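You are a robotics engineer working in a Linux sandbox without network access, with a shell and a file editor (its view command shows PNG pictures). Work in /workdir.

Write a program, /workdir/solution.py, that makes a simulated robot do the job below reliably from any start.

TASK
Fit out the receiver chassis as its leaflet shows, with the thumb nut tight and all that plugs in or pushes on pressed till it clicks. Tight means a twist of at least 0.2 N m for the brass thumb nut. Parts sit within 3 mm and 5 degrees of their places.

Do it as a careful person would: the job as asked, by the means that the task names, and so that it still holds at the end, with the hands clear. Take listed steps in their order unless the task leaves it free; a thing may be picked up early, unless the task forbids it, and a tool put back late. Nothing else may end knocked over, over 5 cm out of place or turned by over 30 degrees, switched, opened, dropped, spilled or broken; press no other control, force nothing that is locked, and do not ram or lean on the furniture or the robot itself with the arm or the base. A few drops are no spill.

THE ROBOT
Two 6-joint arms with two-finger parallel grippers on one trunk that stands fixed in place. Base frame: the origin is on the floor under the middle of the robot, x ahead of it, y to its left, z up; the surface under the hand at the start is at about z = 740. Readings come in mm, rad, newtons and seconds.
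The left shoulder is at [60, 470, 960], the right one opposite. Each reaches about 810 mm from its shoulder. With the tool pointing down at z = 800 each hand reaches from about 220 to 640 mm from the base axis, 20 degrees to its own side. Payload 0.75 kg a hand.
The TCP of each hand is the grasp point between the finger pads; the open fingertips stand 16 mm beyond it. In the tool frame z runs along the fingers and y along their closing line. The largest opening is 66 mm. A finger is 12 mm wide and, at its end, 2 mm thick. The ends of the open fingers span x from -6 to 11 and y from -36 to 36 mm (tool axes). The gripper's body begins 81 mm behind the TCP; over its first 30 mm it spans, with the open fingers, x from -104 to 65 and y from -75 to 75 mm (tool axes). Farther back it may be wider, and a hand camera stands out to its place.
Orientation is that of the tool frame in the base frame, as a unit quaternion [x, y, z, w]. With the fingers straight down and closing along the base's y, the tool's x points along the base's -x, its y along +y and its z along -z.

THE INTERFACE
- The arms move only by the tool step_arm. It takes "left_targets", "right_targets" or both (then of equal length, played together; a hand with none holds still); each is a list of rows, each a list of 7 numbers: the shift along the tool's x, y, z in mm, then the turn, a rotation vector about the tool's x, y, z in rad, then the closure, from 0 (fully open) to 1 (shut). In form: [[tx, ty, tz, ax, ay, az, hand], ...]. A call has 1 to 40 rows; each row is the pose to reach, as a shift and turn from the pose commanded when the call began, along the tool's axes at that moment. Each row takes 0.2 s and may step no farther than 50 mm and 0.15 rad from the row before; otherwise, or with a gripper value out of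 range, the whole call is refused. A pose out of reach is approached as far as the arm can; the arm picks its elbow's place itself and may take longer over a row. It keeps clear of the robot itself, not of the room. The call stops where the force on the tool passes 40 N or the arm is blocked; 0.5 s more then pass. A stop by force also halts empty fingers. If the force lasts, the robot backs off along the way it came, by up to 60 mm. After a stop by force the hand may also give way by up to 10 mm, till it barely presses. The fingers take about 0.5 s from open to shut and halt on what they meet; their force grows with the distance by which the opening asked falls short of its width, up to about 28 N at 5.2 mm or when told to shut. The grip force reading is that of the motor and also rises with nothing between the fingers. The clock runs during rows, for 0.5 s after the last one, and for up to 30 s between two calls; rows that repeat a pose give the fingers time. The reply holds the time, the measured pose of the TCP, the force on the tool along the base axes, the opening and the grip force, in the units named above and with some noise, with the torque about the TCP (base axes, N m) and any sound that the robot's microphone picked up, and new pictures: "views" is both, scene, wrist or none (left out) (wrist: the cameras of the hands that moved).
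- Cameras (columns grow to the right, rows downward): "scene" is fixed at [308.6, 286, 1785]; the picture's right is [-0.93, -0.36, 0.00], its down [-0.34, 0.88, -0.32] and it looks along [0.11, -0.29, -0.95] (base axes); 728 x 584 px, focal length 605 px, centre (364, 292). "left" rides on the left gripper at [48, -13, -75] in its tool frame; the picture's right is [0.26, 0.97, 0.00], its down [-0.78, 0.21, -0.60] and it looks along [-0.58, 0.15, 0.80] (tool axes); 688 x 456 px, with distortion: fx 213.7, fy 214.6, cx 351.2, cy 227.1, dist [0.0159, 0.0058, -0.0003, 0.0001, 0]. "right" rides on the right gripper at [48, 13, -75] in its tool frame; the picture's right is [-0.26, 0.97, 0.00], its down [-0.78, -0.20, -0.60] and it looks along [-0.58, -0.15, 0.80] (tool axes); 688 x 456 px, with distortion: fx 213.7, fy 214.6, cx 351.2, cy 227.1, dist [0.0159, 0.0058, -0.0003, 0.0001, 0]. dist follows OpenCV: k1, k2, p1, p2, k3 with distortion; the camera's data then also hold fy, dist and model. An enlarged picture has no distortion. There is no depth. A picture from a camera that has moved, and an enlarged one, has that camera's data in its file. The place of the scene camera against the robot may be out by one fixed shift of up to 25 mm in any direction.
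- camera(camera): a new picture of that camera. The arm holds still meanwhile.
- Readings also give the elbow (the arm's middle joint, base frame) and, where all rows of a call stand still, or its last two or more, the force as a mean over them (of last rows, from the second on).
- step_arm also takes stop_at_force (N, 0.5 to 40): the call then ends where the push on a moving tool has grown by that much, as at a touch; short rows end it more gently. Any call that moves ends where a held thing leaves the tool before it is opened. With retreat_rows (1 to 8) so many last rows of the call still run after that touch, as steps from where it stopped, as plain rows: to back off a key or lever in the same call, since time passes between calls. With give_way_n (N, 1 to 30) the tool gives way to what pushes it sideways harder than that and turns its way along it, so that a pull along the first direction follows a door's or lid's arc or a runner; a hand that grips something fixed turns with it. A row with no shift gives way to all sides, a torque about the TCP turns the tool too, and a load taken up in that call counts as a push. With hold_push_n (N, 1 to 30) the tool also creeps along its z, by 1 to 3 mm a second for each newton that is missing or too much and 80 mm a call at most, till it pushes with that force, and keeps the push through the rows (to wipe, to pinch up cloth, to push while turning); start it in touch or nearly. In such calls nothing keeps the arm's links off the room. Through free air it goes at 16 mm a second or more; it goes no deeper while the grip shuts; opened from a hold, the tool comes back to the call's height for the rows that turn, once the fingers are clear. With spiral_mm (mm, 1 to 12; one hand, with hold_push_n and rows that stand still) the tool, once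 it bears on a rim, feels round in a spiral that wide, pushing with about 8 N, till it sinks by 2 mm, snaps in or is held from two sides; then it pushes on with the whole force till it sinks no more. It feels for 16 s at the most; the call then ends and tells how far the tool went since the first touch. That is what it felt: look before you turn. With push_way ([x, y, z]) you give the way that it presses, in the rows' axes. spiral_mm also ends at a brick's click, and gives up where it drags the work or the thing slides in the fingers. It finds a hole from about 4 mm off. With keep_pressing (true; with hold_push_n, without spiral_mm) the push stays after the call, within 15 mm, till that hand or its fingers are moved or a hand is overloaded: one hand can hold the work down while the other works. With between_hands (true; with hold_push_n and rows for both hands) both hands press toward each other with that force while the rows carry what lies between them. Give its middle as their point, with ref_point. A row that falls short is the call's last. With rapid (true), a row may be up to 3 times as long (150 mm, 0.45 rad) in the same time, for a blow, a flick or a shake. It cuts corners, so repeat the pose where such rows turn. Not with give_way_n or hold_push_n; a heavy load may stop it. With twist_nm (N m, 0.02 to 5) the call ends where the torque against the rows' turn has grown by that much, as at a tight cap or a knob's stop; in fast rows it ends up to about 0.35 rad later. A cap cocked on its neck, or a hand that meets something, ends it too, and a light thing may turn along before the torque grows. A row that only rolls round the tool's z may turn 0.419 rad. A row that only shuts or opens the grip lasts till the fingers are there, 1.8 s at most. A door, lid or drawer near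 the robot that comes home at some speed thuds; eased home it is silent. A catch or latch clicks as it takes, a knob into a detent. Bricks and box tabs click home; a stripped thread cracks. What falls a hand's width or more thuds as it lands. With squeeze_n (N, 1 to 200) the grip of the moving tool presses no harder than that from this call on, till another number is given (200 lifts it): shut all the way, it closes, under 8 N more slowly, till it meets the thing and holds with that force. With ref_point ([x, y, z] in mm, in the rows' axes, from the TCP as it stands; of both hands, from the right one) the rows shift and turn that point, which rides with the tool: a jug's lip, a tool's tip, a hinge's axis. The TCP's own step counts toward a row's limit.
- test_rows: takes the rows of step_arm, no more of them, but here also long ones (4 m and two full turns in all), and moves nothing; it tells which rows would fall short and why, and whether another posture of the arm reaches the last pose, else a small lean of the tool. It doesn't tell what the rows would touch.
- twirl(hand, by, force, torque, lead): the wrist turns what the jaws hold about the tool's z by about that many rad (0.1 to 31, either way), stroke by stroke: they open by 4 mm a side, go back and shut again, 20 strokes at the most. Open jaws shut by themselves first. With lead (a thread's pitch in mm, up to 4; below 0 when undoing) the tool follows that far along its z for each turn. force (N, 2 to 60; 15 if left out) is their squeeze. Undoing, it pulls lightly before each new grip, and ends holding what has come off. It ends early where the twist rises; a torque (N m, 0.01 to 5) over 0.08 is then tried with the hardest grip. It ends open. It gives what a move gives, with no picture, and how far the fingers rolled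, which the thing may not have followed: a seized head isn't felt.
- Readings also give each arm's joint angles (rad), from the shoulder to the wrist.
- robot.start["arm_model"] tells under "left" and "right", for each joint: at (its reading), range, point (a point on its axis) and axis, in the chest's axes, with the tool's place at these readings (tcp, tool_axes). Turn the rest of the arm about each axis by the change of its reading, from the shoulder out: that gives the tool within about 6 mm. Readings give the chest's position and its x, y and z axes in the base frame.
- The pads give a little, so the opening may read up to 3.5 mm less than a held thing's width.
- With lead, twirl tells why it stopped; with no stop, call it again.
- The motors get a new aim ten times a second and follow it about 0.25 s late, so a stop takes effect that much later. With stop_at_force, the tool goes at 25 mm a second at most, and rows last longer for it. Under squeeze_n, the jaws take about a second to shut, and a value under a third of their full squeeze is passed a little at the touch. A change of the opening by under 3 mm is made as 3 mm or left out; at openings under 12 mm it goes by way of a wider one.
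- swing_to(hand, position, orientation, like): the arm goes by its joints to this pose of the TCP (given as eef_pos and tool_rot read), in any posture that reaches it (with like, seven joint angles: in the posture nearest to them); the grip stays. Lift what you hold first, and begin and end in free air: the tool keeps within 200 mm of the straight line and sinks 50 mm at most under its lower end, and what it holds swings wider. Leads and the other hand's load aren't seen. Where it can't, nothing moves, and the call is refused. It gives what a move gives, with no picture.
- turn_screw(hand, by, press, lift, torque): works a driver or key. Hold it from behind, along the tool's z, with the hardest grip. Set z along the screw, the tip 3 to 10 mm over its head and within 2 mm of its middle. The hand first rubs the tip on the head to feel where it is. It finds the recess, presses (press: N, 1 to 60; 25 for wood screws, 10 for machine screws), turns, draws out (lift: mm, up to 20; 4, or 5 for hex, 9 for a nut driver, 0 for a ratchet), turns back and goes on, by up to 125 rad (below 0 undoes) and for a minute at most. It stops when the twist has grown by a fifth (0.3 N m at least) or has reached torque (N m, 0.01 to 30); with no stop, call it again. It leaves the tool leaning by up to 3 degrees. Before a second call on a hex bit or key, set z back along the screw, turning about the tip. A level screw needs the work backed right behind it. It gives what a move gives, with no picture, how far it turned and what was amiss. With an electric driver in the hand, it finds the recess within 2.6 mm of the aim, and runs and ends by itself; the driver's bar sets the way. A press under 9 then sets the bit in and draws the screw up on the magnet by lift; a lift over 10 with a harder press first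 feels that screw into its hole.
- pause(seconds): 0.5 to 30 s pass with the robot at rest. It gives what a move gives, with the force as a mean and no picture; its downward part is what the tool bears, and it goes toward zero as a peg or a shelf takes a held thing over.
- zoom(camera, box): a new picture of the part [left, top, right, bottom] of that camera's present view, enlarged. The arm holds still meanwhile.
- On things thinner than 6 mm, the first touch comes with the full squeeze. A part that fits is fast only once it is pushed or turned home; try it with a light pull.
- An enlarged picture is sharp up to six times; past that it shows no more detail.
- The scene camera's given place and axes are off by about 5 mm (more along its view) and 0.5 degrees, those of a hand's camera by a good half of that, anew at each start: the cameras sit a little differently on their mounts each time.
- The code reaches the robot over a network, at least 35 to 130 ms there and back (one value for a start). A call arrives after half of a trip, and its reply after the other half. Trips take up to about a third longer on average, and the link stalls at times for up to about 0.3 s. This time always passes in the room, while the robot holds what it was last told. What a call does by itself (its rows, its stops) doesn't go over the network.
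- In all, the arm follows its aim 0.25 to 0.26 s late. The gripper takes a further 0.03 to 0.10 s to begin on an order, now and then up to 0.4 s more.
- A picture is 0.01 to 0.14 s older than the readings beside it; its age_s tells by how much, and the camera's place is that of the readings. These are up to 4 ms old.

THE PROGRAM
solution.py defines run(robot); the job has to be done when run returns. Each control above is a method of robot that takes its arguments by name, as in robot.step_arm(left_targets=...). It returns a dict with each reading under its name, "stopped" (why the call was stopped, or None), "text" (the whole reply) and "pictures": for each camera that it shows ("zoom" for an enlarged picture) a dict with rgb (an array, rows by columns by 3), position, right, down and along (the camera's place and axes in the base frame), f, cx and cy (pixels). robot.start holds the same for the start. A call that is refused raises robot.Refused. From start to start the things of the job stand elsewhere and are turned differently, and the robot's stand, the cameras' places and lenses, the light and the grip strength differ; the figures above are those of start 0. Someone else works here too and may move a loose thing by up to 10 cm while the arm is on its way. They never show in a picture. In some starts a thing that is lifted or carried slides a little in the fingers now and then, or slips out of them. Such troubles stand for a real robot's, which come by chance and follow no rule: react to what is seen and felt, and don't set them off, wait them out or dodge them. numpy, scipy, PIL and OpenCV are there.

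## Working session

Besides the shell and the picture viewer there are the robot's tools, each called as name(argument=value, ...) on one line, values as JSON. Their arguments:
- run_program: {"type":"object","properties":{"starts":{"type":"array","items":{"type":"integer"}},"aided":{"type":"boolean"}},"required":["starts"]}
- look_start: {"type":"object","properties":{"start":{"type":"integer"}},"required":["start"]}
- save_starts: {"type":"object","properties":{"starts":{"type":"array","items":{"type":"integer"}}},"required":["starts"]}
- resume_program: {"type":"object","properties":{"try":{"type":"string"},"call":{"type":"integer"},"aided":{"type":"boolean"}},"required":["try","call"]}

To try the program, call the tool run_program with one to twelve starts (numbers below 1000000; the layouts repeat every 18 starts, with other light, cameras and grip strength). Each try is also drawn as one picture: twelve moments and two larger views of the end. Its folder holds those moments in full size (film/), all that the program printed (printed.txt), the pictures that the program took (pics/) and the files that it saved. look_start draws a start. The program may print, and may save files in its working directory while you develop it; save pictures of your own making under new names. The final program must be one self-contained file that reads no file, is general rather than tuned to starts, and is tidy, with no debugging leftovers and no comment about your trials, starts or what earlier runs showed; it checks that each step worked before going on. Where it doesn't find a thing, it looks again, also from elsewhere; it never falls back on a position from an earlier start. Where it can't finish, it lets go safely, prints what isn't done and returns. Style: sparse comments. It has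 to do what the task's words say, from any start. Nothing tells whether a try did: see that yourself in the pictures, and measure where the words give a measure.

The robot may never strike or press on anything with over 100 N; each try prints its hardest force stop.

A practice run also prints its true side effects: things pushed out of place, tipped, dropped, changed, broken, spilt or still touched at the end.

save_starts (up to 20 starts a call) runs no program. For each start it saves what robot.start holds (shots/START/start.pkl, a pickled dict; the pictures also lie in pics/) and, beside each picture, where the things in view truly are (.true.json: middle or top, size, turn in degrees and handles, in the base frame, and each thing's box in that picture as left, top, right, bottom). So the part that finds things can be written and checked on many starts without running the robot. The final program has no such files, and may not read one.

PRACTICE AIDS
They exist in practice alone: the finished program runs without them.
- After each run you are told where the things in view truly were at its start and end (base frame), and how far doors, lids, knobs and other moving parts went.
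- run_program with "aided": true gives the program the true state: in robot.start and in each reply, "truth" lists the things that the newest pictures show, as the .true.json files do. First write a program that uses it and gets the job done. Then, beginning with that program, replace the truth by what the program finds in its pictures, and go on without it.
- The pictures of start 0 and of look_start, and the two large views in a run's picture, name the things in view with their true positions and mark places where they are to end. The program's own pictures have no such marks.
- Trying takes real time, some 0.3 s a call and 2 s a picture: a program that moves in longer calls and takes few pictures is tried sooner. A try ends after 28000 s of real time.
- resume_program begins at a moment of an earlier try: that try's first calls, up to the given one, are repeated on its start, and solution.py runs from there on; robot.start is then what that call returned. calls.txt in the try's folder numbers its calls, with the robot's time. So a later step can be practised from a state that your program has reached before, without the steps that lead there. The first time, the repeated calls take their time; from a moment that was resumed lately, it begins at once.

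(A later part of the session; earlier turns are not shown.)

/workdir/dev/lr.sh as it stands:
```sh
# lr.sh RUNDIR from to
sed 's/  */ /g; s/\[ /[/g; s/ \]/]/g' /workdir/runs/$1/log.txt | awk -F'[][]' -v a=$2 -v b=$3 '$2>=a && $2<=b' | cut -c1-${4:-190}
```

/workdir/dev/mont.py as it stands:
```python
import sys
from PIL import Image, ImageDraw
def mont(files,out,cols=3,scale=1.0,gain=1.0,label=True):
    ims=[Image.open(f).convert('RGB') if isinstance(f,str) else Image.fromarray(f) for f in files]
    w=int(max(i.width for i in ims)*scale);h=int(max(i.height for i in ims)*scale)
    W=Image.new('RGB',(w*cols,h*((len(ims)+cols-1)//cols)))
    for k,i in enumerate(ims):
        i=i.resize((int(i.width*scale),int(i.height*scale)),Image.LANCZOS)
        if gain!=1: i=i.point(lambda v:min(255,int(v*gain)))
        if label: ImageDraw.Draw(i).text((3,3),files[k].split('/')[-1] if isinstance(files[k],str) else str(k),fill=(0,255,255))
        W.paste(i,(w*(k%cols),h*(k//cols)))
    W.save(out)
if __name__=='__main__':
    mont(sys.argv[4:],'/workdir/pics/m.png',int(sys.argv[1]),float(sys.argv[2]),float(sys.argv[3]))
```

run_program(starts=[1,2,3,4])

```text
start 1: the program ran to its end; ended at 4338 s after 2106 calls; force stops 0; side effects: none; picture: runs/035_start1/film.png
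truly, at the start (base frame, mm): ring transformer middle [395.0, 244.0, 754.0], turned -64.0 degrees; clamping plate middle [386.0, 346.0, 746.0], turned -72.0 degrees; brass thumb nut middle [467.0, 226.0, 747.0], turned -104.0 degrees; small black knob middle [314.0, -53.0, 749.0], turned -127.0 degrees; small black knob middle [502.0, -245.0, 749.0], turned -77.0 degrees; brown tuning knob middle [358.0, -212.0, 749.0], turned -77.0 degrees; cream voltage plug middle [496.0, 349.0, 758.0], turned -101.0 degrees; red coil middle [506.0, -179.0, 769.0], turned -52.0 degrees; yellow coil middle [575.0, -244.0, 769.0], turned -16.0 degrees; green coil middle [391.0, -153.0, 769.0], turned 47.0 degrees; copper coil can middle [576.0, -179.0, 775.0], turned 55.0 degrees; copper coil can middle [562.0, 310.0, 775.0], turned 92.0 degrees; big blue capacitor middle [578.0, 238.0, 778.0], turned 132.0 degrees; short clear tube middle [671.0, 271.0, 778.0], turned 146.0 degrees; short clear tube middle [635.0, -294.0, 778.0], turned -179.0 degrees; silver screening can middle [692.0, -111.0, 781.0], turned -66.0 degrees
truly, at the end (base frame, mm): 
nut: the nut isn't where it was
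screen: the screen sticks on its way down
screen: no hand gets at the fallen screen
screen: the screen isn't where it was
screen: no hand gets at the fallen screen
screen: no hand gets at the fallen screen
screen: no hand gets at the fallen screen
screen: no hand gets at the fallen screen
FAILED ('screen', 'EF1') the screen can't be fitted
screen: the screen sticks on its way down
screen: the screen sticks on its way down
screen: the screen sticks on its way down
screen: the screen doesn't go into its seat
screen: the screen sticks on its way down
screen: the screen sticks on its way down
screen: the screen sticks on its way down
FAILED ('screen', 'EF2') the screen can't be fitted

start 2: the program ran to its end; ended at 5914 s after 2111 calls; force stops 1, the hardest at 40 N; side effects: none; picture: runs/035_start2/film.png
truly, at the start (base frame, mm): ring transformer middle [379.0, 222.0, 754.0], turned -90.0 degrees; clamping plate middle [390.0, 339.0, 746.0], turned -98.0 degrees; brass thumb nut middle [473.0, 234.0, 747.0], turned -116.0 degrees; small black knob middle [327.0, -84.0, 749.0], turned -126.0 degrees; small black knob middle [431.0, -214.0, 749.0], turned -107.0 degrees; brown tuning knob middle [363.0, -271.0, 749.0], turned -125.0 degrees; cream voltage plug middle [487.0, 315.0, 758.0], turned -108.0 degrees; red coil middle [501.0, -194.0, 769.0], turned -60.0 degrees; yellow coil middle [622.0, -298.0, 769.0], turned -39.0 degrees; green coil middle [531.0, -268.0, 769.0], turned 24.0 degrees; copper coil can middle [581.0, -190.0, 775.0], turned 62.0 degrees; copper coil can middle [584.0, 313.0, 775.0], turned 87.0 degrees; big blue capacitor middle [584.0, 224.0, 778.0], turned 133.0 degrees; short clear tube middle [643.0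, 264.0, 778.0], turned 173.0 degrees; short clear tube middle [641.0, -227.0, 778.0], turned 175.0 degrees; silver screening can middle [695.0, -204.0, 781.0], turned -92.0 degrees
truly, at the end (base frame, mm): ring transformer middle [603.0, 134.0, 801.0], turned 110.0 degrees; clamping plate middle [603.0, 134.0, 821.0], turned -137.0 degrees; brass thumb nut middle [603.0, 134.0, 841.0], turned 42.0 degrees; small black knob middle [476.0, 1.0, 799.0], turned -54.0 degrees; small black knob middle [476.0, -51.0, 799.0], turned -139.0 degrees; brown tuning knob middle [476.0, -105.0, 799.0], turned -121.0 degrees; cream voltage plug middle [606.0, 68.0, 806.0], turned 3.0 degrees; red coil middle [479.0, 155.0, 817.0], turned 82.0 degrees; yellow coil middle [479.0, 107.0, 817.0], turned 127.0 degrees; green coil middle [478.0, 59.0, 817.0], turned -36.0 degrees; copper coil can middle [542.0, -58.0, 823.0], turned -40.0 degrees; copper coil can middle [542.0, 46.0, 823.0], turned -40.0 degrees; big blue capacitor middle [606.0, -48.0, 826.0], turned 63.0 degrees; short clear tube middle [542.0, -6.0, 826.0], turned 81.0 degrees; short clear tube middle [542.0, -110.0, 826.0], turned 16.0 degrees; silver screening can middle [505.0, -51.0, 805.0], turned -178.0 degrees
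nut: the nut isn't where it was
nut: the nut doesn't lie on its post
nut: no hand gets at the fallen nut
nut: no hand gets at the fallen nut
nut: no hand gets at the fallen nut
nut: no hand gets at the fallen nut
nut: no hand gets at the fallen nut
FAILED ('nut', 'post') the nut can't be fitted
black knob: the black knob doesn't go into its seat
screen: the screen isn't where it was
screen: the screen sticks on its way down
screen: the screen sticks on its way down
screen: the screen sticks on its way down
screen: the screen sticks on its way down
screen: the screen has moved
screen: the screen isn't in its seat
FAILED ('screen', 'EF1') the screen can't be fitted
screen: the screen sticks on its way down
screen: the screen isn't in the fingers
screen: the screen isn't where it was
screen: the screen isn't where it was
screen: the screen isn't in the fingers
screen: the screen isn't in the fingers
screen: the screen isn't where it was
FAILED ('screen', 'EF2') the screen can't be fitted
tall tube: the tall tube is nowhere to be seen
tall tube: the tall tube is nowhere to be seen
tall tube: the tall tube is nowhere to be seen
tall tube: the tall tube isn't where it was
tall tube: the tall tube is nowhere to be seen
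tall tube: the tall tube isn't where it was
tall tube: the tall tube isn't where it was
FAILED ('tall tube', 'EL3') the tall tube can't be fitted

start 3: the program ran to its end; ended at 3600 s after 1382 calls; force stops 1, the hardest at 41 N; side effects: none; picture: runs/035_start3/film.png
truly, at the start (base frame, mm): ring transformer middle [340.0, 174.0, 754.0], turned -79.0 degrees; clamping plate middle [372.0, 306.0, 746.0], turned -85.0 degrees; brass thumb nut middle [496.0, 241.0, 747.0], turned -98.0 degrees; small black knob middle [353.0, -73.0, 749.0], turned -76.0 degrees; small black knob middle [444.0, -255.0, 749.0], turned -106.0 degrees; brown tuning knob middle [366.0, -167.0, 749.0], turned -105.0 degrees; cream voltage plug middle [509.0, 293.0, 758.0], turned -94.0 degrees; red coil middle [506.0, -192.0, 769.0], turned -58.0 degrees; yellow coil middle [561.0, -308.0, 769.0], turned -3.0 degrees; green coil middle [501.0, -287.0, 769.0], turned 27.0 degrees; copper coil can middle [582.0, -198.0, 775.0], turned 50.0 degrees; copper coil can middle [574.0, 315.0, 775.0], turned 106.0 degrees; big blue capacitor middle [579.0, 246.0, 778.0], turned 120.0 degrees; short clear tube middle [676.0, 160.0, 778.0], turned 165.0 degrees; short clear tube middle [631.0, -271.0, 778.0], turned -160.0 degrees; silver screening can middle [693.0, -89.0, 781.0], turned -118.0 degrees
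truly, at the end (base frame, mm): ring transformer middle [604.0, 135.0, 801.0], turned 116.0 degrees; clamping plate middle [603.0, 136.0, 821.0], turned -48.0 degrees; brass thumb nut middle [603.0, 135.0, 835.0], turned 73.0 degrees; small black knob middle [477.0, 1.0, 799.0], turned -44.0 degrees; small black knob middle [477.0, -51.0, 799.0], turned -130.0 degrees; brown tuning knob middle [477.0, -105.0, 799.0], turned 58.0 degrees; cream voltage plug middle [607.0, 69.0, 806.0], turned -164.0 degrees; red coil middle [479.0, 155.0, 817.0], turned -31.0 degrees; yellow coil middle [479.0, 107.0, 817.0], turned 89.0 degrees; green coil middle [479.0, 59.0, 817.0], turned 175.0 degrees; copper coil can middle [543.0, -57.0, 823.0], turned -170.0 degrees; copper coil can middle [543.0, 47.0, 823.0], turned -81.0 degrees; big blue capacitor middle [607.0, -47.0, 826.0], turned 93.0 degrees; short clear tube middle [543.0, -5.0, 826.0], turned 34.0 degrees; short clear tube middle [543.0, -109.0, 826.0], turned 37.0 degrees; silver screening can middle [567.0, -232.0, 781.0], turned -177.0 degrees
capacitor: the arm was stopped in row 7 (right hand): the held thing left the tool; the commanded pose is now the measured one
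screen: no hand gets at the fallen screen
screen: no hand gets at the fallen screen
screen: no hand gets at the fallen screen
screen: no hand gets at the fallen screen
screen: no hand gets at the fallen screen
screen: no hand gets at the fallen screen
screen: no hand gets at the fallen screen
FAILED ('screen', 'EF1') the screen can't be fitted

start 4: the program ran to its end; ended at 5737 s after 1789 calls; force stops 3, the hardest at 43 N; side effects: none; picture: runs/035_start4/film.png
truly, at the start (base frame, mm): ring transformer middle [414.0, 248.0, 754.0], turned -88.0 degrees; clamping plate middle [434.0, 356.0, 746.0], turned -67.0 degrees; brass thumb nut middle [400.0, 173.0, 747.0], turned -125.0 degrees; small black knob middle [397.0, -80.0, 749.0], turned -63.0 degrees; small black knob middle [424.0, -175.0, 749.0], turned -59.0 degrees; brown tuning knob middle [334.0, -184.0, 749.0], turned -62.0 degrees; cream voltage plug middle [503.0, 349.0, 758.0], turned -71.0 degrees; red coil middle [513.0, -186.0, 769.0], turned -47.0 degrees; yellow coil middle [572.0, -256.0, 769.0], turned -24.0 degrees; green coil middle [510.0, -260.0, 769.0], turned 31.0 degrees; copper coil can middle [578.0, -192.0, 775.0], turned 58.0 degrees; copper coil can middle [565.0, 350.0, 775.0], turned 103.0 degrees; big blue capacitor middle [588.0, 234.0, 778.0], turned 138.0 degrees; short clear tube middle [641.0, 229.0, 778.0], turned 179.0 degrees; short clear tube middle [657.0, -224.0, 778.0], turned 178.0 degrees; silver screening can middle [710.0, -192.0, 781.0], turned -90.0 degrees
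truly, at the end (base frame, mm): ring transformer middle [603.0, 135.0, 801.0], turned 89.0 degrees; clamping plate middle [604.0, 135.0, 821.0], turned -122.0 degrees; brass thumb nut middle [603.0, 135.0, 841.0], turned -122.0 degrees; small black knob middle [476.0, 2.0, 799.0], turned -86.0 degrees; small black knob middle [476.0, -50.0, 799.0], turned -83.0 degrees; brown tuning knob middle [476.0, -104.0, 799.0], turned -169.0 degrees; cream voltage plug middle [607.0, 69.0, 806.0], turned 37.0 degrees; red coil middle [479.0, 156.0, 817.0], turned 58.0 degrees; yellow coil middle [479.0, 108.0, 817.0], turned -46.0 degrees; green coil middle [479.0, 60.0, 817.0], turned 61.0 degrees; copper coil can middle [542.0, -57.0, 823.0], turned 101.0 degrees; copper coil can middle [543.0, 47.0, 823.0], turned 155.0 degrees; big blue capacitor middle [606.0, -47.0, 826.0], turned -128.0 degrees; short clear tube middle [542.0, -5.0, 826.0], turned -110.0 degrees; short clear tube middle [542.0, -109.0, 826.0], turned -179.0 degrees; silver screening can middle [369.0, -303.0, 759.0], turned 1.0 degrees
nut: the nut doesn't lie on its post
nut: the nut isn't where it was
nut: the nut is nowhere to be seen
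nut: the nut is nowhere to be seen
nut: the nut is nowhere to be seen
nut: the nut is nowhere to be seen
nut: the nut is nowhere to be seen
FAILED ('nut', 'post') the nut can't be fitted
screen: the screen sticks on its way down
screen: the screen sticks on its way down
screen: the screen isn't where it was
screen: the screen isn't where it was
screen: the screen isn't where it was
screen: the screen isn't where it was
screen: no hand gets at the fallen screen
FAILED ('screen', 'EF1') the screen can't be fitted
screen: the arm was stopped in row 3 (right hand): the force on the tool passed its limit at 42 N (the readings are from after the stop); the commanded pose is now the measured one
screen: the arm was stopped in row 5 (right hand): the force on the tool passed its limit at 43 N (the readings are from after the stop); the commanded pose is now the measured one
screen: the screen isn't where it was
screen: no hand gets at the fallen screen
screen: no hand gets at the fallen screen
screen: no hand gets at the fallen screen
screen: no hand gets at the fallen screen
FAILED ('screen', 'EF2') the screen can't be fitted
red tube: the arm was stopped in row 5 (left hand): the force on the tool passed its limit at 42 N (the readings are from after the stop); the commanded pose is now the measured one
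```

```bash
cd /workdir; for n in 1 2 3 4; do echo "## $n"; grep -h "LAID\|NOTOPPLE\|TOPPLE TR\|SURVEY\|PRINT\|HUNT\|=====\|END" runs/035_start$n/log.txt | sed 's/  */ /g; s/\[ /[/g; s/ \]/]/g' | grep -i "nut\|END" | cut -c1-230; done
```

```text
## 1
[122] ===== nut None left t55 +321 +62 c16 [464.5 227.6 740.] [375.3 -113.3 755.2] axis [0. -0. 1.] -> [-0.7 0.7 0.]
[133] LAID nut [367.4 -110.5 752.2] [-0.7 0.7 0.]
[146] SURVEY [540. 27.] -0.000 missing [] weak [('nut', 0.9, [370.0, -107.0, 752.0], [-0.7, 0.7, 0.0])]
[146] ===== nut None right t45 -49 +28 c18 [375.5 -112.1 752.2] [320. -140. 740.] axis [-0.7 0.7 0.] -> [0. 0. 1.]
[165] ===== nut post left t30 +0 +0 c10 [321.8 -136.7 740.] [600.6 136.8 827.] 
[169] PRINT nut: the nut isn't where it was
[182] ===== nut post left t30 -60 +0 c12 [258.9 -75.8 740.] [600.6 136.8 827.] 
[2106] END t [4337.9] cpu 778
## 2
[122] ===== nut None left t45 +379 +21 c24 [474.6 239.9 740.] [363.5 354.6 755.2] axis [-0. -0. 1.] -> [-0.7 0.7 0.]
[133] LAID nut [360.9 361.6 752.2] [-0.7 0.7 0.]
[133] ===== nut None left t-130 +20 +331 c15 [366.2 356.2 752.2] [344.4 224.8 757.] axis [-0.7 0.7 0.] -> [0. 0. -1.]
[145] LAID nut [344.9 224.9 747.5] [0. 0. -1.]
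[158] ===== nut post left t35 -40 +0 c11 [344.8 220.7 740.] [605.6 141.8 827.] 
[160] PRINT nut: the nut isn't where it was
[173] SURVEY [546. 31.5] 0.009 missing [] weak [('nut', 1.1, [345.0, 224.0, 748.0], [0.0, 0.0, -1.0])]
[173] ===== nut None left t138 +111 +53 c18 [345.1 224.3 755.] [320. 127.5 752.2] axis [0. 0. -1.] -> [-0. -1. 0.]
[189] ===== nut None left t45 +52 +324 c18 [321.1 130.8 752.1] [360. 180. 740.] axis [-0.1 -1. 0.] -> [0. 0. 1.]
[209] ===== nut post left t30 +40 +0 c11 [361.5 181.5 740.] [605.6 141.8 827.] 
[231] PRINT nut: the nut doesn't lie on its post
[244] SURVEY [546. 31.5] 0.009 missing [] weak [('nut', 0.84, [642.0, 213.0, 752.0], [0.4, 0.9, 0.0])]
[244] PRINT nut: no hand gets at the fallen nut
[254] SURVEY [546. 31.5] 0.009 missing [] weak [('nut', 0.84, [642.0, 214.0, 752.0], [0.4, 0.9, 0.0])]
[254] PRINT nut: no hand gets at the fallen nut
[264] SURVEY [546. 31.5] 0.009 missing [] weak [('nut', 0.84, [642.0, 214.0, 752.0], [0.4, 0.9, 0.0])]
[264] PRINT nut: no hand gets at the fallen nut
[274] SURVEY [546. 31.5] 0.009 missing [] weak [('nut', 0.84, [642.0, 214.0, 752.0], [0.4, 0.9, 0.0])]
[274] PRINT nut: no hand gets at the fallen nut
[284] SURVEY [546. 31.5] 0.009 missing [] weak [('nut', 0.84, [642.0, 213.0, 752.0], [0.4, 0.9, 0.0])]
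[284] PRINT nut: no hand gets at the fallen nut
[284] PRINT FAILED ('nut', 'post') the nut can't be fitted
[328] SURVEY [546. 31.5] 0.009 missing [] weak [('brown knob', 1.01, [360.0, -45.0, 757.0], [0.0, -1.0, -0.1]), ('black knob', 0.98, [346.0, -181.0, 751.0], [0.0, 1.0, -0.1]), ('nut', 0.84, [642.0, 214.0, 752.0], [0.4, 0.9, 0.0]),
[507] SURVEY [546.1 31.6] 0.009 missing [] weak [('brown knob', 1.02, [360.0, -45.0, 757.0], [0.0, -1.0, -0.1]), ('black knob', 0.98, [346.0, -181.0, 751.0], [0.0, 1.0, -0.1]), ('nut', 0.84, [642.0, 214.0, 752.0], [0.4, 0.9, 0.0])
[692] SURVEY [546.1 31.6] 0.009 missing [] weak [('voltage plug', 1.17, [344.0, 203.0, 755.0], [1.0, -0.0, -0.0]), ('red coil', 1.09, [376.0, -282.0, 754.0], [-1.0, -0.0, -0.1]), ('green coil', 0.94, [330.0, -87.0, 754.0], [-0.0, 
[920] SURVEY [546. 31.5] 0.009 missing [] weak [('copper can', 0.95, [428.0, -277.0, 756.0], [-0.7, -0.7, -0.0]), ('copper can', 0.95, [656.0, 368.0, 757.0], [-1.0, 0.0, -0.0]), ('nut', 0.83, [642.0, 214.0, 752.0], [0.3, 0.9, 0.0]
[1098] SURVEY [545.9 31.5] 0.008 missing [] weak [('nut', 0.82, [642.0, 214.0, 752.0], [0.3, 0.9, 0.0]), ('short tube', 0.69, [346.0, -100.0, 755.0], [-1.0, 0.0, -0.0]), ('short tube', 0.69, [464.0, 286.0, 755.0], [1.0, 0.0, 0.0])
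[1230] SURVEY [545.9 31.5] 0.008 missing [] weak [('nut', 0.83, [642.0, 214.0, 752.0], [0.3, 0.9, 0.0]), ('screen', 0.66, [508.0, 281.0, 759.0], [0.3, 1.0, -0.0]), ('screen', 0.65, [485.0, -243.0, 759.0], [1.0, -0.0, -0.0])]
[1245] SURVEY [545.9 31.5] 0.008 missing ['screen'] weak [('nut', 0.82, [642.0, 214.0, 752.0], [0.3, 0.9, 0.0]), ('screen', 0.65, [479.0, -243.0, 759.0], [1.0, -0.0, -0.0])]
[1319] SURVEY [545.9 31.5] 0.008 missing [] weak [('screen', 0.63, [356.0, 6.0, 781.0], [0.0, 0.0, 1.0]), ('nut', 0.82, [642.0, 214.0, 752.0], [0.3, 0.9, 0.0]), ('screen', 0.68, [480.0, -242.0, 759.0], [1.0, -0.0, -0.0])]
[1383] SURVEY [545.9 31.5] 0.008 missing [] weak [('screen', 0.63, [360.0, 5.0, 781.0], [0.0, 0.0, 1.0]), ('nut', 0.82, [642.0, 214.0, 752.0], [0.3, 0.9, 0.0]), ('screen', 0.68, [486.0, -243.0, 759.0], [1.0, 0.0, -0.0])]
[1448] SURVEY [545.9 31.5] 0.008 missing [] weak [('screen', 0.63, [354.0, -2.0, 781.0], [-0.0, -0.0, 1.0]), ('nut', 0.82, [642.0, 214.0, 752.0], [0.3, 0.9, 0.0]), ('screen', 0.67, [479.0, -243.0, 759.0], [1.0, 0.0, -0.0])]
[1507] SURVEY [545.9 31.5] 0.008 missing [] weak [('screen', 0.63, [358.0, -1.0, 781.0], [-0.0, -0.0, 1.0]), ('nut', 0.83, [642.0, 214.0, 752.0], [0.3, 0.9, 0.0]), ('screen', 0.64, [476.0, -242.0, 759.0], [1.0, -0.0, -0.0])]
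[1522] SURVEY [545.9 31.5] 0.008 missing [] weak [('screen', 0.63, [365.0, 0.0, 781.0], [-0.0, -0.0, 1.0]), ('nut', 0.83, [642.0, 214.0, 752.0], [0.3, 0.9, 0.0]), ('screen', 0.66, [480.0, -243.0, 759.0], [1.0, 0.0, -0.0])]
[1682] SURVEY [545.2 30.8] 0.004 missing ['screen'] weak [('nut', 0.81, [641.0, 213.0, 752.0], [0.3, 0.9, -0.0]), ('screen', 0.63, [737.0, 254.0, 759.0], [0.5, 0.9, -0.0])]
[1712] SURVEY [545.2 30.8] 0.004 missing [] weak [('screen', 0.7, [559.0, 200.0, 781.0], [-0.0, -0.0, -1.0]), ('nut', 0.83, [641.0, 213.0, 752.0], [0.3, 0.9, 0.0]), ('screen', 0.65, [734.0, 253.0, 759.0], [0.5, 0.9, -0.0])]
[1729] SURVEY [545.2 30.8] 0.004 missing ['screen'] weak [('nut', 0.83, [641.0, 213.0, 752.0], [0.3, 0.9, 0.0]), ('screen', 0.64, [734.0, 253.0, 759.0], [0.5, 0.9, -0.0])]
[1746] SURVEY [545.2 30.8] 0.004 missing ['screen'] weak [('nut', 0.83, [641.0, 213.0, 752.0], [0.3, 0.9, 0.0]), ('screen', 0.64, [734.0, 253.0, 759.0], [0.5, 0.9, -0.0])]
[1767] SURVEY [545.2 30.8] 0.004 missing [] weak [('screen', 0.72, [560.0, 203.0, 781.0], [-0.0, -0.0, -1.0]), ('nut', 0.83, [641.0, 213.0, 752.0], [0.3, 0.9, 0.0]), ('screen', 0.64, [734.0, 253.0, 760.0], [0.5, 0.9, -0.0])]
[1788] SURVEY [545.2 30.8] 0.004 missing [] weak [('screen', 0.72, [560.0, 199.0, 781.0], [-0.0, -0.0, -1.0]), ('nut', 0.83, [641.0, 213.0, 752.0], [0.3, 0.9, 0.0]), ('screen', 0.65, [734.0, 253.0, 759.0], [0.5, 0.9, -0.0])]
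[1855] SURVEY [545.2 30.8] 0.004 missing ['screen', 'screen', 'tall tube'] weak [('red tube', 0.97, [496.0, 271.0, 756.0], [-0.7, 0.7, 0.0]), ('nut', 0.82, [642.0, 213.0, 752.0], [0.3, 0.9, 0.0]), ('yellow tube', 0.75, [311.0, -25
[1882] SURVEY [545.3 30.8] 0.004 missing ['tall tube'] weak [('screen', 0.64, [501.0, 214.0, 781.0], [-0.0, -0.0, -1.0]), ('screen', 0.7, [557.0, 204.0, 781.0], [0.0, 0.0, -1.0]), ('red tube', 1.02, [496.0, 271.0, 756.0], [-0.7, 0
[1909] SURVEY [545.2 30.8] 0.004 missing ['tall tube'] weak [('screen', 0.64, [501.0, 214.0, 781.0], [-0.0, -0.0, -1.0]), ('screen', 0.7, [557.0, 204.0, 781.0], [0.0, 0.0, -1.0]), ('red tube', 1.02, [496.0, 271.0, 756.0], [-0.7, 0
[1936] SURVEY [545.2 30.8] 0.004 missing ['tall tube'] weak [('screen', 0.64, [501.0, 214.0, 781.0], [-0.0, -0.0, -1.0]), ('screen', 0.7, [557.0, 204.0, 781.0], [0.0, 0.0, -1.0]), ('red tube', 1.02, [496.0, 271.0, 756.0], [-0.7, 0
[1960] SURVEY [545.2 30.8] 0.004 missing ['tall tube'] weak [('screen', 0.64, [501.0, 214.0, 781.0], [-0.0, -0.0, -1.0]), ('screen', 0.7, [557.0, 204.0, 781.0], [0.0, 0.0, -1.0]), ('red tube', 1.02, [496.0, 271.0, 756.0], [-0.7, 0
[1988] SURVEY [545.2 30.8] 0.004 missing ['tall tube'] weak [('screen', 0.64, [501.0, 214.0, 781.0], [-0.0, -0.0, -1.0]), ('screen', 0.7, [557.0, 204.0, 781.0], [0.0, 0.0, -1.0]), ('red tube', 1.02, [496.0, 271.0, 756.0], [-0.7, 0
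[2012] SURVEY [545.2 30.8] 0.004 missing ['tall tube'] weak [('screen', 0.64, [501.0, 214.0, 781.0], [-0.0, -0.0, -1.0]), ('screen', 0.7, [557.0, 204.0, 781.0], [0.0, 0.0, -1.0]), ('red tube', 1.02, [496.0, 271.0, 756.0], [-0.7, 0
[2111] END t [5914.1] cpu 2781
## 3
[122] ===== nut None left t-45 +27 +59 c27 [507.3 237. 740.] [363.3 -44.1 755.2] axis [-0. 0. 1.] -> [0.7 0.7 0.]
[124] TOPPLE TROUBLE the nut isn't where it was
[137] SURVEY [553.6 21.] -0.001 missing [] weak [('nut', 0.79, [508.0, 238.0, 747.0], [0.0, 0.0, -1.0])]
[137] ===== nut None left t-130 +207 +45 c19 [508.2 237.7 755.] [380. 152.5 752.2] axis [0. 0. -1.] -> [0. 1. 0.]
[162] ===== nut None left t45 +45 +314 c20 [380.6 149.9 752.2] [360. 180. 740.] axis [0.2 1. 0.] -> [0. 0. 1.]
[178] ===== nut post left t35 -40 +0 c11 [360. 182.8 740.] [614.3 130.8 827.] 
[1382] END t [3599.5] cpu 762
## 4
[140] ===== nut None right t55 -22 -49 c34 [397.5 173.4 740.] [399. 92.7 755.2] axis [0. -0. 1.] -> [-0. -1. 0.]
[159] ===== nut post left t30 +40 +0 c11 [397.4 173.4 740.] [600. 133.3 827.] 
[183] PRINT nut: the nut doesn't lie on its post
[196] SURVEY [538.6 23.9] -0.010 missing [] weak [('nut', 0.67, [581.0, -273.0, 748.0], [0.0, 0.0, 1.0])]
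[196] ===== nut None right t10 -70 +0 c26 [581. -272.9 740.] [360. 40. 740.] 
[198] PRINT nut: the nut isn't where it was
[210] SURVEY [538.6 23.9] -0.010 missing ['nut'] weak []
[225] HUNT 15 missing ['nut'] []
[225] PRINT nut: the nut is nowhere to be seen
[238] SURVEY [538.6 23.9] -0.010 missing ['nut'] weak []
[253] HUNT 15 missing ['nut'] []
[253] PRINT nut: the nut is nowhere to be seen
[266] SURVEY [538.6 23.9] -0.010 missing ['nut'] weak []
[281] HUNT 15 missing ['nut'] []
[281] PRINT nut: the nut is nowhere to be seen
[294] SURVEY [538.6 23.9] -0.010 missing ['nut'] weak []
[308] HUNT 14 missing ['nut'] []
[308] PRINT nut: the nut is nowhere to be seen
[321] SURVEY [538.6 23.9] -0.010 missing ['nut'] weak []
[336] HUNT 15 missing ['nut'] []
[336] PRINT nut: the nut is nowhere to be seen
[336] PRINT FAILED ('nut', 'post') the nut can't be fitted
[382] SURVEY [538.6 23.9] -0.010 missing ['nut', 'black knob'] weak [('brown knob', 0.71, [371.0, -92.0, 757.0], [-0.8, 0.6, -0.1])]
[397] HUNT 15 missing ['nut'] [('black knob', np.float64(0.8), [411.0, 299.0])]
[612] SURVEY [538.1 24.2] -0.013 missing ['nut'] weak [('voltage plug', 1.11, [397.0, -123.0, 755.0], [-0.0, 1.0, -0.0]), ('red coil', 0.9, [517.0, -311.0, 754.0], [0.7, -0.7, -0.1]), ('yellow coil', 0.87, [399.0, -65.0, 769.0], [
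[627] HUNT 15 missing ['nut'] []
[864] SURVEY [538. 24.2] -0.013 missing ['nut'] weak [('copper can', 0.93, [333.0, -66.0, 756.0], [0.7, -0.7, -0.0]), ('capacitor', 0.87, [348.0, 28.0, 755.0], [-0.7, 0.7, -0.0]), ('copper can', 0.83, [454.0, 319.0, 756.0], [-0.7,
[879] HUNT 15 missing ['nut'] []
[1054] SURVEY [538. 24.2] -0.013 missing ['nut'] weak [('short tube', 0.87, [458.0, -182.0, 755.0], [0.7, -0.7, -0.0]), ('short tube', 0.72, [369.0, 252.0, 755.0], [0.7, 0.7, 0.0])]
[1069] HUNT 15 missing ['nut'] []
[1190] SURVEY [538. 24.2] -0.013 missing ['nut'] weak [('screen', 0.77, [514.0, -296.0, 760.0], [-0.1, -1.0, -0.0]), ('screen', 0.65, [367.0, -294.0, 759.0], [0.5, -0.9, -0.0])]
[1205] HUNT 15 missing ['nut'] []
[1298] SURVEY [538. 24.2] -0.013 missing ['nut'] weak [('screen', 0.65, [367.0, -293.0, 759.0], [0.5, -0.9, -0.0]), ('screen', 0.5, [359.0, 7.0, 781.0], [0.0, -0.0, 1.0])]
[1313] HUNT 15 missing ['nut'] []
[1405] SURVEY [537.9 24.2] -0.013 missing ['screen'] weak [('screen', 0.63, [366.0, -294.0, 759.0], [0.5, -0.9, -0.0]), ('nut', 0.62, [706.0, 333.0, 747.0], [-0.0, -0.0, 1.0])]
[1422] SURVEY [537.9 24.2] -0.013 missing ['screen'] weak [('screen', 0.64, [366.0, -294.0, 759.0], [0.5, -0.9, -0.0]), ('nut', 0.61, [706.0, 333.0, 747.0], [-0.0, -0.0, 1.0])]
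[1439] SURVEY [537.9 24.2] -0.013 missing ['screen'] weak [('screen', 0.66, [367.0, -293.0, 759.0], [0.5, -0.8, -0.0]), ('nut', 0.61, [706.0, 333.0, 747.0], [-0.0, -0.0, 1.0])]
[1463] SURVEY [537.9 24.2] -0.013 missing ['screen'] weak [('screen', 0.64, [367.0, -293.0, 759.0], [0.5, -0.9, -0.0]), ('nut', 0.61, [706.0, 333.0, 747.0], [-0.0, -0.0, 1.0])]
[1483] SURVEY [537.9 24.2] -0.013 missing ['screen'] weak [('screen', 0.64, [366.0, -294.0, 760.0], [0.5, -0.9, -0.0]), ('nut', 0.61, [706.0, 333.0, 747.0], [-0.0, -0.0, 1.0])]
[1508] SURVEY [537.9 24.2] -0.013 missing [] weak [('screen', 0.7, [733.0, 240.0, 759.0], [0.7, 0.7, -0.0]), ('screen', 0.63, [368.0, -294.0, 759.0], [0.5, -0.9, -0.0]), ('nut', 0.62, [706.0, 333.0, 747.0], [-0.0, -0.0, 1.0])]
[1527] SURVEY [537.9 24.2] -0.013 missing [] weak [('screen', 0.7, [733.0, 240.0, 759.0], [0.7, 0.7, -0.0]), ('screen', 0.63, [368.0, -293.0, 759.0], [0.5, -0.9, -0.0]), ('nut', 0.6, [706.0, 333.0, 747.0], [-0.0, -0.0, 1.0])]
[1542] SURVEY [537.9 24.2] -0.013 missing ['screen'] weak [('screen', 0.7, [733.0, 240.0, 759.0], [0.7, 0.7, -0.0]), ('nut', 0.61, [706.0, 333.0, 747.0], [-0.0, -0.0, 1.0])]
[1559] SURVEY [537.9 24.2] -0.013 missing [] weak [('screen', 0.7, [733.0, 240.0, 759.0], [0.7, 0.7, -0.0]), ('screen', 0.63, [726.0, 210.0, 759.0], [1.0, -0.0, -0.0]), ('nut', 0.62, [706.0, 333.0, 747.0], [-0.0, -0.0, 1.0])]
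[1569] SURVEY [537.9 24.2] -0.013 missing [] weak [('screen', 0.7, [733.0, 240.0, 759.0], [0.7, 0.7, -0.0]), ('screen', 0.63, [726.0, 210.0, 759.0], [1.0, -0.0, -0.0]), ('nut', 0.62, [706.0, 333.0, 747.0], [-0.0, -0.0, 1.0])]
[1579] SURVEY [537.9 24.2] -0.013 missing [] weak [('screen', 0.7, [733.0, 240.0, 759.0], [0.7, 0.7, -0.0]), ('screen', 0.63, [726.0, 210.0, 759.0], [1.0, -0.0, -0.0]), ('nut', 0.62, [706.0, 333.0, 747.0], [-0.0, -0.0, 1.0])]
[1629] SURVEY [537.9 24.2] -0.013 missing ['nut', 'tall tube'] weak [('screen', 0.7, [733.0, 240.0, 759.0], [0.7, 0.7, -0.0]), ('screen', 0.63, [726.0, 210.0, 759.0], [1.0, -0.0, -0.0]), ('red tube', 1.0, [370.0, 359.0, 756.0], [-
[1644] HUNT 15 missing ['nut'] [('screen', np.float64(0.7), [702.0, 213.0]), ('screen', np.float64(0.63), [685.0, 211.0]), ('tall tube', np.float64(0.78), [407.0, 271.0])]
[1758] SURVEY [537.9 24.2] -0.013 missing ['nut'] weak [('screen', 0.7, [733.0, 240.0, 759.0], [0.7, 0.7, -0.0]), ('screen', 0.63, [726.0, 210.0, 759.0], [1.0, -0.0, -0.0])]
[1763] HUNT 5 missing [] [('screen', np.float64(0.7), [702.0, 213.0]), ('screen', np.float64(0.63), [685.0, 211.0]), ('nut', np.float64(0.63), [672.0, 407.0])]
[1789] END t [5737.1] cpu 2346
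```

```bash
cd /workdir; cat dev/vl.py; for n in 1 2 3 4; do echo "## $n"; grep -h "LAID\|NOTOPPLE\|TOPPLE TR\|PRINT\|=====\|thud" runs/035_start$n/log.txt | sed 's/  */ /g; s/\[ /[/g; s/ \]/]/g' | grep -i "screen\|thud" | cut -c1-150 | head -12; done
```

```text
# view logged looks: vl.py run cols scale [-o overlay] [-c crop l,t,r,b] call...
import sys; sys.path.insert(0,'/workdir/dev')
from mfit import *
from mont import mont
a=sys.argv[1:]; over='-o' in a; a=[x for x in a if x!='-o']; crop=None
if '-c' in a: i=a.index('-c'); crop=list(map(int,a[i+1].split(','))); a=a[:i]+a[i+2:]
run='/workdir/runs/'+a[0]; cols=int(a[1]); sc=float(a[2])
C,L=pickle.load(open(run+'/log.pkl','rb')); ims=[]
for c in map(int,a[3:]):
    e=[l for l in L if l['call']<=c][-1]; v=View(loadpic(run+'/'+e['pic'])); hide_fingers(v,e['mount'],e['opening'])
    B=chassis_bodies(e['chassis'])+[Body(k,SHAPES[k],p) for k,p in e['bodies']]
    if over: im=draw(v,e['camera'],B,sc=sc,gain=1.4)[0]
    else: im=cv2.resize(np.clip(loadpic(run+'/'+e['pic'])['rgb']*1.4,0,255).astype(np.uint8),None,fx=sc,fy=sc,interpolation=cv2.INTER_CUBIC)
    if crop: im=im[int(crop[1]*sc):int(crop[3]*sc),int(crop[0]*sc):int(crop[2]*sc)].copy()
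    cv2.putText(im,str(e['call']),(4,24),0,.7,(0,255,0),2); ims.append(im)
mont(ims,'/workdir/pics/m.png',cols,1,1,False)
## 1
[939] ===== screen None right t50 +10 -27 c5 [688.7 -108.8 740.] [561.1 -213. 763.] axis [-0. 0. 1.] -> [-1. 0. -0.]
[950] LAID screen [519.4 -213.8 759.] [-1. 0. -0.]
[950] ===== screen None right t60 +23 -15 c4 [574.3 -309.9 740.] [520.7 -258.8 763.] axis [-0. 0. 1.] -> [0.7 -0.7 -0.]
[963] LAID screen [550.7 -288.9 759.4] [0.7 -0.7 -0.]
[963] ===== screen None right t-110 -25 +99 c4 [522.2 -259.1 760.] [504.8 -303. 824.5] axis [0.7 -0.7 -0.] -> [0. 0. -1.]
[967] TOPPLE TROUBLE the screen isn't where it was
[980] ===== screen None right t138 -32 -40 c2 [478.7 -212.2 760.] [378.8 -200. 760.] axis [1. 0.1 -0.] -> [1. 0. -0.]
[995] ===== screen None right t60 -40 +36 c2 [375.9 -200.6 760.] [360. -180. 740.] axis [1. -0. -0.] -> [0. 0. 1.]
[1011] ===== screen EF1 right t35 +30 +10 c2 [359. -179.8 740.] [539.9 -3. 786.5] 
[1090] PRINT screen: the screen sticks on its way down
[1109] PRINT screen: no hand gets at the fallen screen
[1124] ===== screen None left t-110 +299 +56 c2 [555.7 199.1 822.5] [320. 78.8 760.] axis [-0. -0. -1.] -> [0. 1. -0.]
## 2
[1177] ===== screen None right t-50 +54 -27 c4 [699.9 -283.9 740.] [509.4 -239.2 763.] axis [-0. -0. 1.] -> [-1. 0. -0.]
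[1191] LAID screen [467.7 -238.8 759.6] [-1. -0. -0.]
[1191] ===== screen None right t-60 +47 -64 c5 [700.6 -196.4 740.] [302. 28.9 763.] axis [-0. -0. 1.] -> [0.7 -0.7 -0.]
[1202] LAID screen [329.8 -0.7 759.7] [0.7 -0.7 -0.]
[1202] ===== screen None left t110 +61 +186 c4 [301. 28.9 759.9] [494.1 256.1 824.5] axis [0.7 -0.7 -0.] -> [0. 0. -1.]
[1217] LAID screen [501.7 259.3 781.2] [0. 0. -1.]
[1230] ===== screen None left t-60 +28 +124 c10 [495.4 241.9 760.] [360. 180. 740.] axis [0.3 1. -0.] -> [0. 0. 1.]
[1232] PRINT screen: the screen isn't where it was
[1247] ===== screen EF1 left t40 +30 -20 c2 [502.6 259.2 740.] [546.2 1.5 786.5] 
[1301] PRINT screen: the screen sticks on its way down
[1319] ===== screen EF1 right t30 -20 +10 c1 [356. 5.6 740.] [546.2 1.5 786.5] 
[1364] PRINT screen: the screen sticks on its way down
## 3
[729] * heard: thud|stops so far: 1, the hardest at 41 N|stopped in row 7 (right hand): the held thing left the tool; the commanded pose is now the me
[1029] ===== screen None right t-60 +42 -55 c5 [716.1 -259.1 740.] [394.5 6.6 763.] axis [-0. 0. 1.] -> [-1. 0. -0.]
[1039] LAID screen [352.9 2.4 759.7] [-1. -0. -0.]
[1039] ===== screen None right t55 +10 -56 c6 [703.4 -92.8 740.] [353.1 -42.1 763.] axis [-0. 0. 1.] -> [-0. -1. -0.]
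[1056] LAID screen [354.7 -80.2 759.1] [0. -1. -0.]
[1056] ===== screen None right t-110 -56 +105 c2 [354.2 -39. 760.] [577.8 -233.8 824.5] axis [0. -1. -0.] -> [0. 0. -1.]
[1067] LAID screen [579.7 -234.6 781.3] [-0. -0. -1.]
[1081] PRINT screen: no hand gets at the fallen screen
[1093] PRINT screen: no hand gets at the fallen screen
[1103] PRINT screen: no hand gets at the fallen screen
[1113] PRINT screen: no hand gets at the fallen screen
[1123] PRINT screen: no hand gets at the fallen screen
## 4
[1149] ===== screen None right t45 -3 -21 c2 [703.6 -194.6 740.] [378.7 -345. 763.] axis [-0. 0. 1.] -> [0. 1. -0.]
[1161] LAID screen [375. -302.4 759.] [-0. 1. -0.]
[1161] ===== screen None right t138 -22 +231 c3 [375.1 -343.7 760.] [350.8 -138.4 824.5] axis [-0. 1. -0.] -> [0. 0. -1.]
[1162] TOPPLE TROUBLE the screen isn't where it was
[1165] ===== screen None right t-60 +315 -15 c6 [711.7 -296.1 740.] [513.7 -346.7 763.] axis [-0. 0. 1.] -> [0. 1. -0.]
[1178] LAID screen [513.2 -305.7 759.3] [0. 1. -0.]
[1205] ===== screen None right t-35 -25 +176 c2 [517.5 -255.1 760.] [360. -180. 740.] axis [-0.1 -1. -0.] -> [0. 0. 1.]
[1219] ===== screen EF1 left t45 +0 -30 c2 [358.6 -180.6 740.] [537.6 -5.8 786.5] 
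[1279] PRINT screen: the screen sticks on its way down
[1313] ===== screen EF1 right t35 +20 +10 c2 [358.5 6.7 740.] [537.6 -5.8 786.5] 
[1387] PRINT screen: the screen sticks on its way down
[1406] ===== screen None right t110 -58 -65 c2 [354.7 11. 760.] [320. 78.8 760.] axis [1. -0. -0.] -> [0. 1. -0.]
```

```bash
cd /workdir; cat dev/vn.py; sh dev/lr.sh 035_start1 976 1012 | grep "look\|====\|SURV"; python3 dev/vl.py 035_start1 3 1 950 982 997 1010 1013 1126
```

```text
# vn.py size scale run:call ... : crop round the watched/held part, raw and with overlay
import sys; sys.path.insert(0,'/workdir/dev')
from mfit import *
from mont import mont
import glob
h=int(sys.argv[1]); sc=float(sys.argv[2]); A=[];Bs=[]
for a in sys.argv[3:]:
    r,c=a.split(':'); run=glob.glob('/workdir/runs/'+r.replace('_','_start'))[0]
    C,L=pickle.load(open(run+'/log.pkl','rb')); e=[l for l in L if l['call']<=int(c)][-1]; v=View(loadpic(run+'/'+e['pic'])); hide_fingers(v,e['mount'],e['opening'])
    B=[Body(k,SHAPES[k],p) for k,p in e['bodies']]; b=B[e['watch'] if e['watch'] is not None else e['held']]; B=chassis_bodies(e['chassis'])+B
    x,y=np.clip(v.pixels(apply(inverse(e['camera']),b.middle)),h,v.size-h).astype(int)
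    im=draw(v,e['camera'],B,[B.index(b)],sc=sc,gain=1.3)[0]; raw=cv2.resize(np.clip(loadpic(run+'/'+e['pic'])['rgb']*1.3,0,255).astype(np.uint8),None,fx=sc,fy=sc,interpolation=cv2.INTER_CUBIC)
    s=np.s_[int((y-h)*sc):int((y+h)*sc),int((x-h)*sc):int((x+h)*sc)]; r=raw[s].copy(); cv2.putText(r,a,(4,18),0,.55,(0,255,0),2); A.append(r); Bs.append(im[s].copy())
mont(A+Bs,'/workdir/pics/m.png',len(A),1,1,False)
[980] SURVEY [539.9 27.] -0.000 missing [] weak [('screen', 0.74, [520.0, -210.0, 759.0], [1.0, 0.1, -0.0]), ('screen', 0.63, [539.0, -273.0, 759.0], [0.7, -0.7, -0.0])]
[980] ===== screen None right t138 -32 -40 c2 [478.7 -212.2 760.] [378.8 -200. 760.] axis [1. 0.1 -0.] -> [1. 0. -0.]
[982] look r ov 0.52 ch 0.72/34 d 0.7 4 | screen 0.46/89 d [1.3 -0.6 -0.] LOW screen 0.22/58
[984] look r ov 0.42 ch 0.00/0 d 0.4 1 | screen 0.39/97 d [0.7 -0.7 -0.1] LOW screen 0.22/45
[987] look r ov 0.39 ch 0.50/9 d 0.2 2 | held 0.34/75 [0. 0. -0.1] [-2. -12.] LOW screen 0.20/54
[988] look r ov 0.64 ch 0.74/5 d 0.3 1 | held 0.35/75 [2.1 -0.5 5.3] [1. -76.] REHOLD
[990] look r ov 0.52 ch 0.00/0 d 0.1 1 | held 0.51/72 [-0. 0. 0.] [-0. -0.]
[995] look r ov 0.52 ch 0.00/0 d 0.3 1 | screen 0.43/84 d [-2.7 -0.2 0.]
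[995] ===== screen None right t60 -40 +36 c2 [375.9 -200.6 760.] [360. -180. 740.] axis [1. -0. -0.] -> [0. 0. 1.]
[996] look r ov 0.46 ch 0.00/0 d 0.3 3 | screen 0.55/101 d [-1.9 0.3 -0.]
[999] look r ov 0.44 ch 0.00/0 d 0.3 1 | screen 0.57/104 d [0. 0.1 -0.] LOW screen 0.20/54
[1002] look r ov 0.31 ch 0.97/5 d 0.1 0 | held 0.49/87 [0.5 -0.1 -9.9] [6. -10.] REHOLD LOW screen 0.24/53
[1004] look r ov 0.76 ch 0.77/252 d 0.4 2 | held 0.49/90 [0.4 0. 0.] [-5. -6.]
[1005] look r ov 0.63 ch 0.63/175 d 0.4 2 | held 0.50/92 [0.4 0. -0.] [-3. -4.]
[1011] look r ov 0.69 ch 0.75/395 d 0.7 4 | screen 0.44/106 d [0.2 0.1 0.]
[1011] ===== screen EF1 right t35 +30 +10 c2 [359. -179.8 740.] [539.9 -3. 786.5] 
[1012] look r ov 0.61 ch 0.70/310 d 0.4 1 | screen 0.41/125 d [-0.3 -0.5 0.]
```

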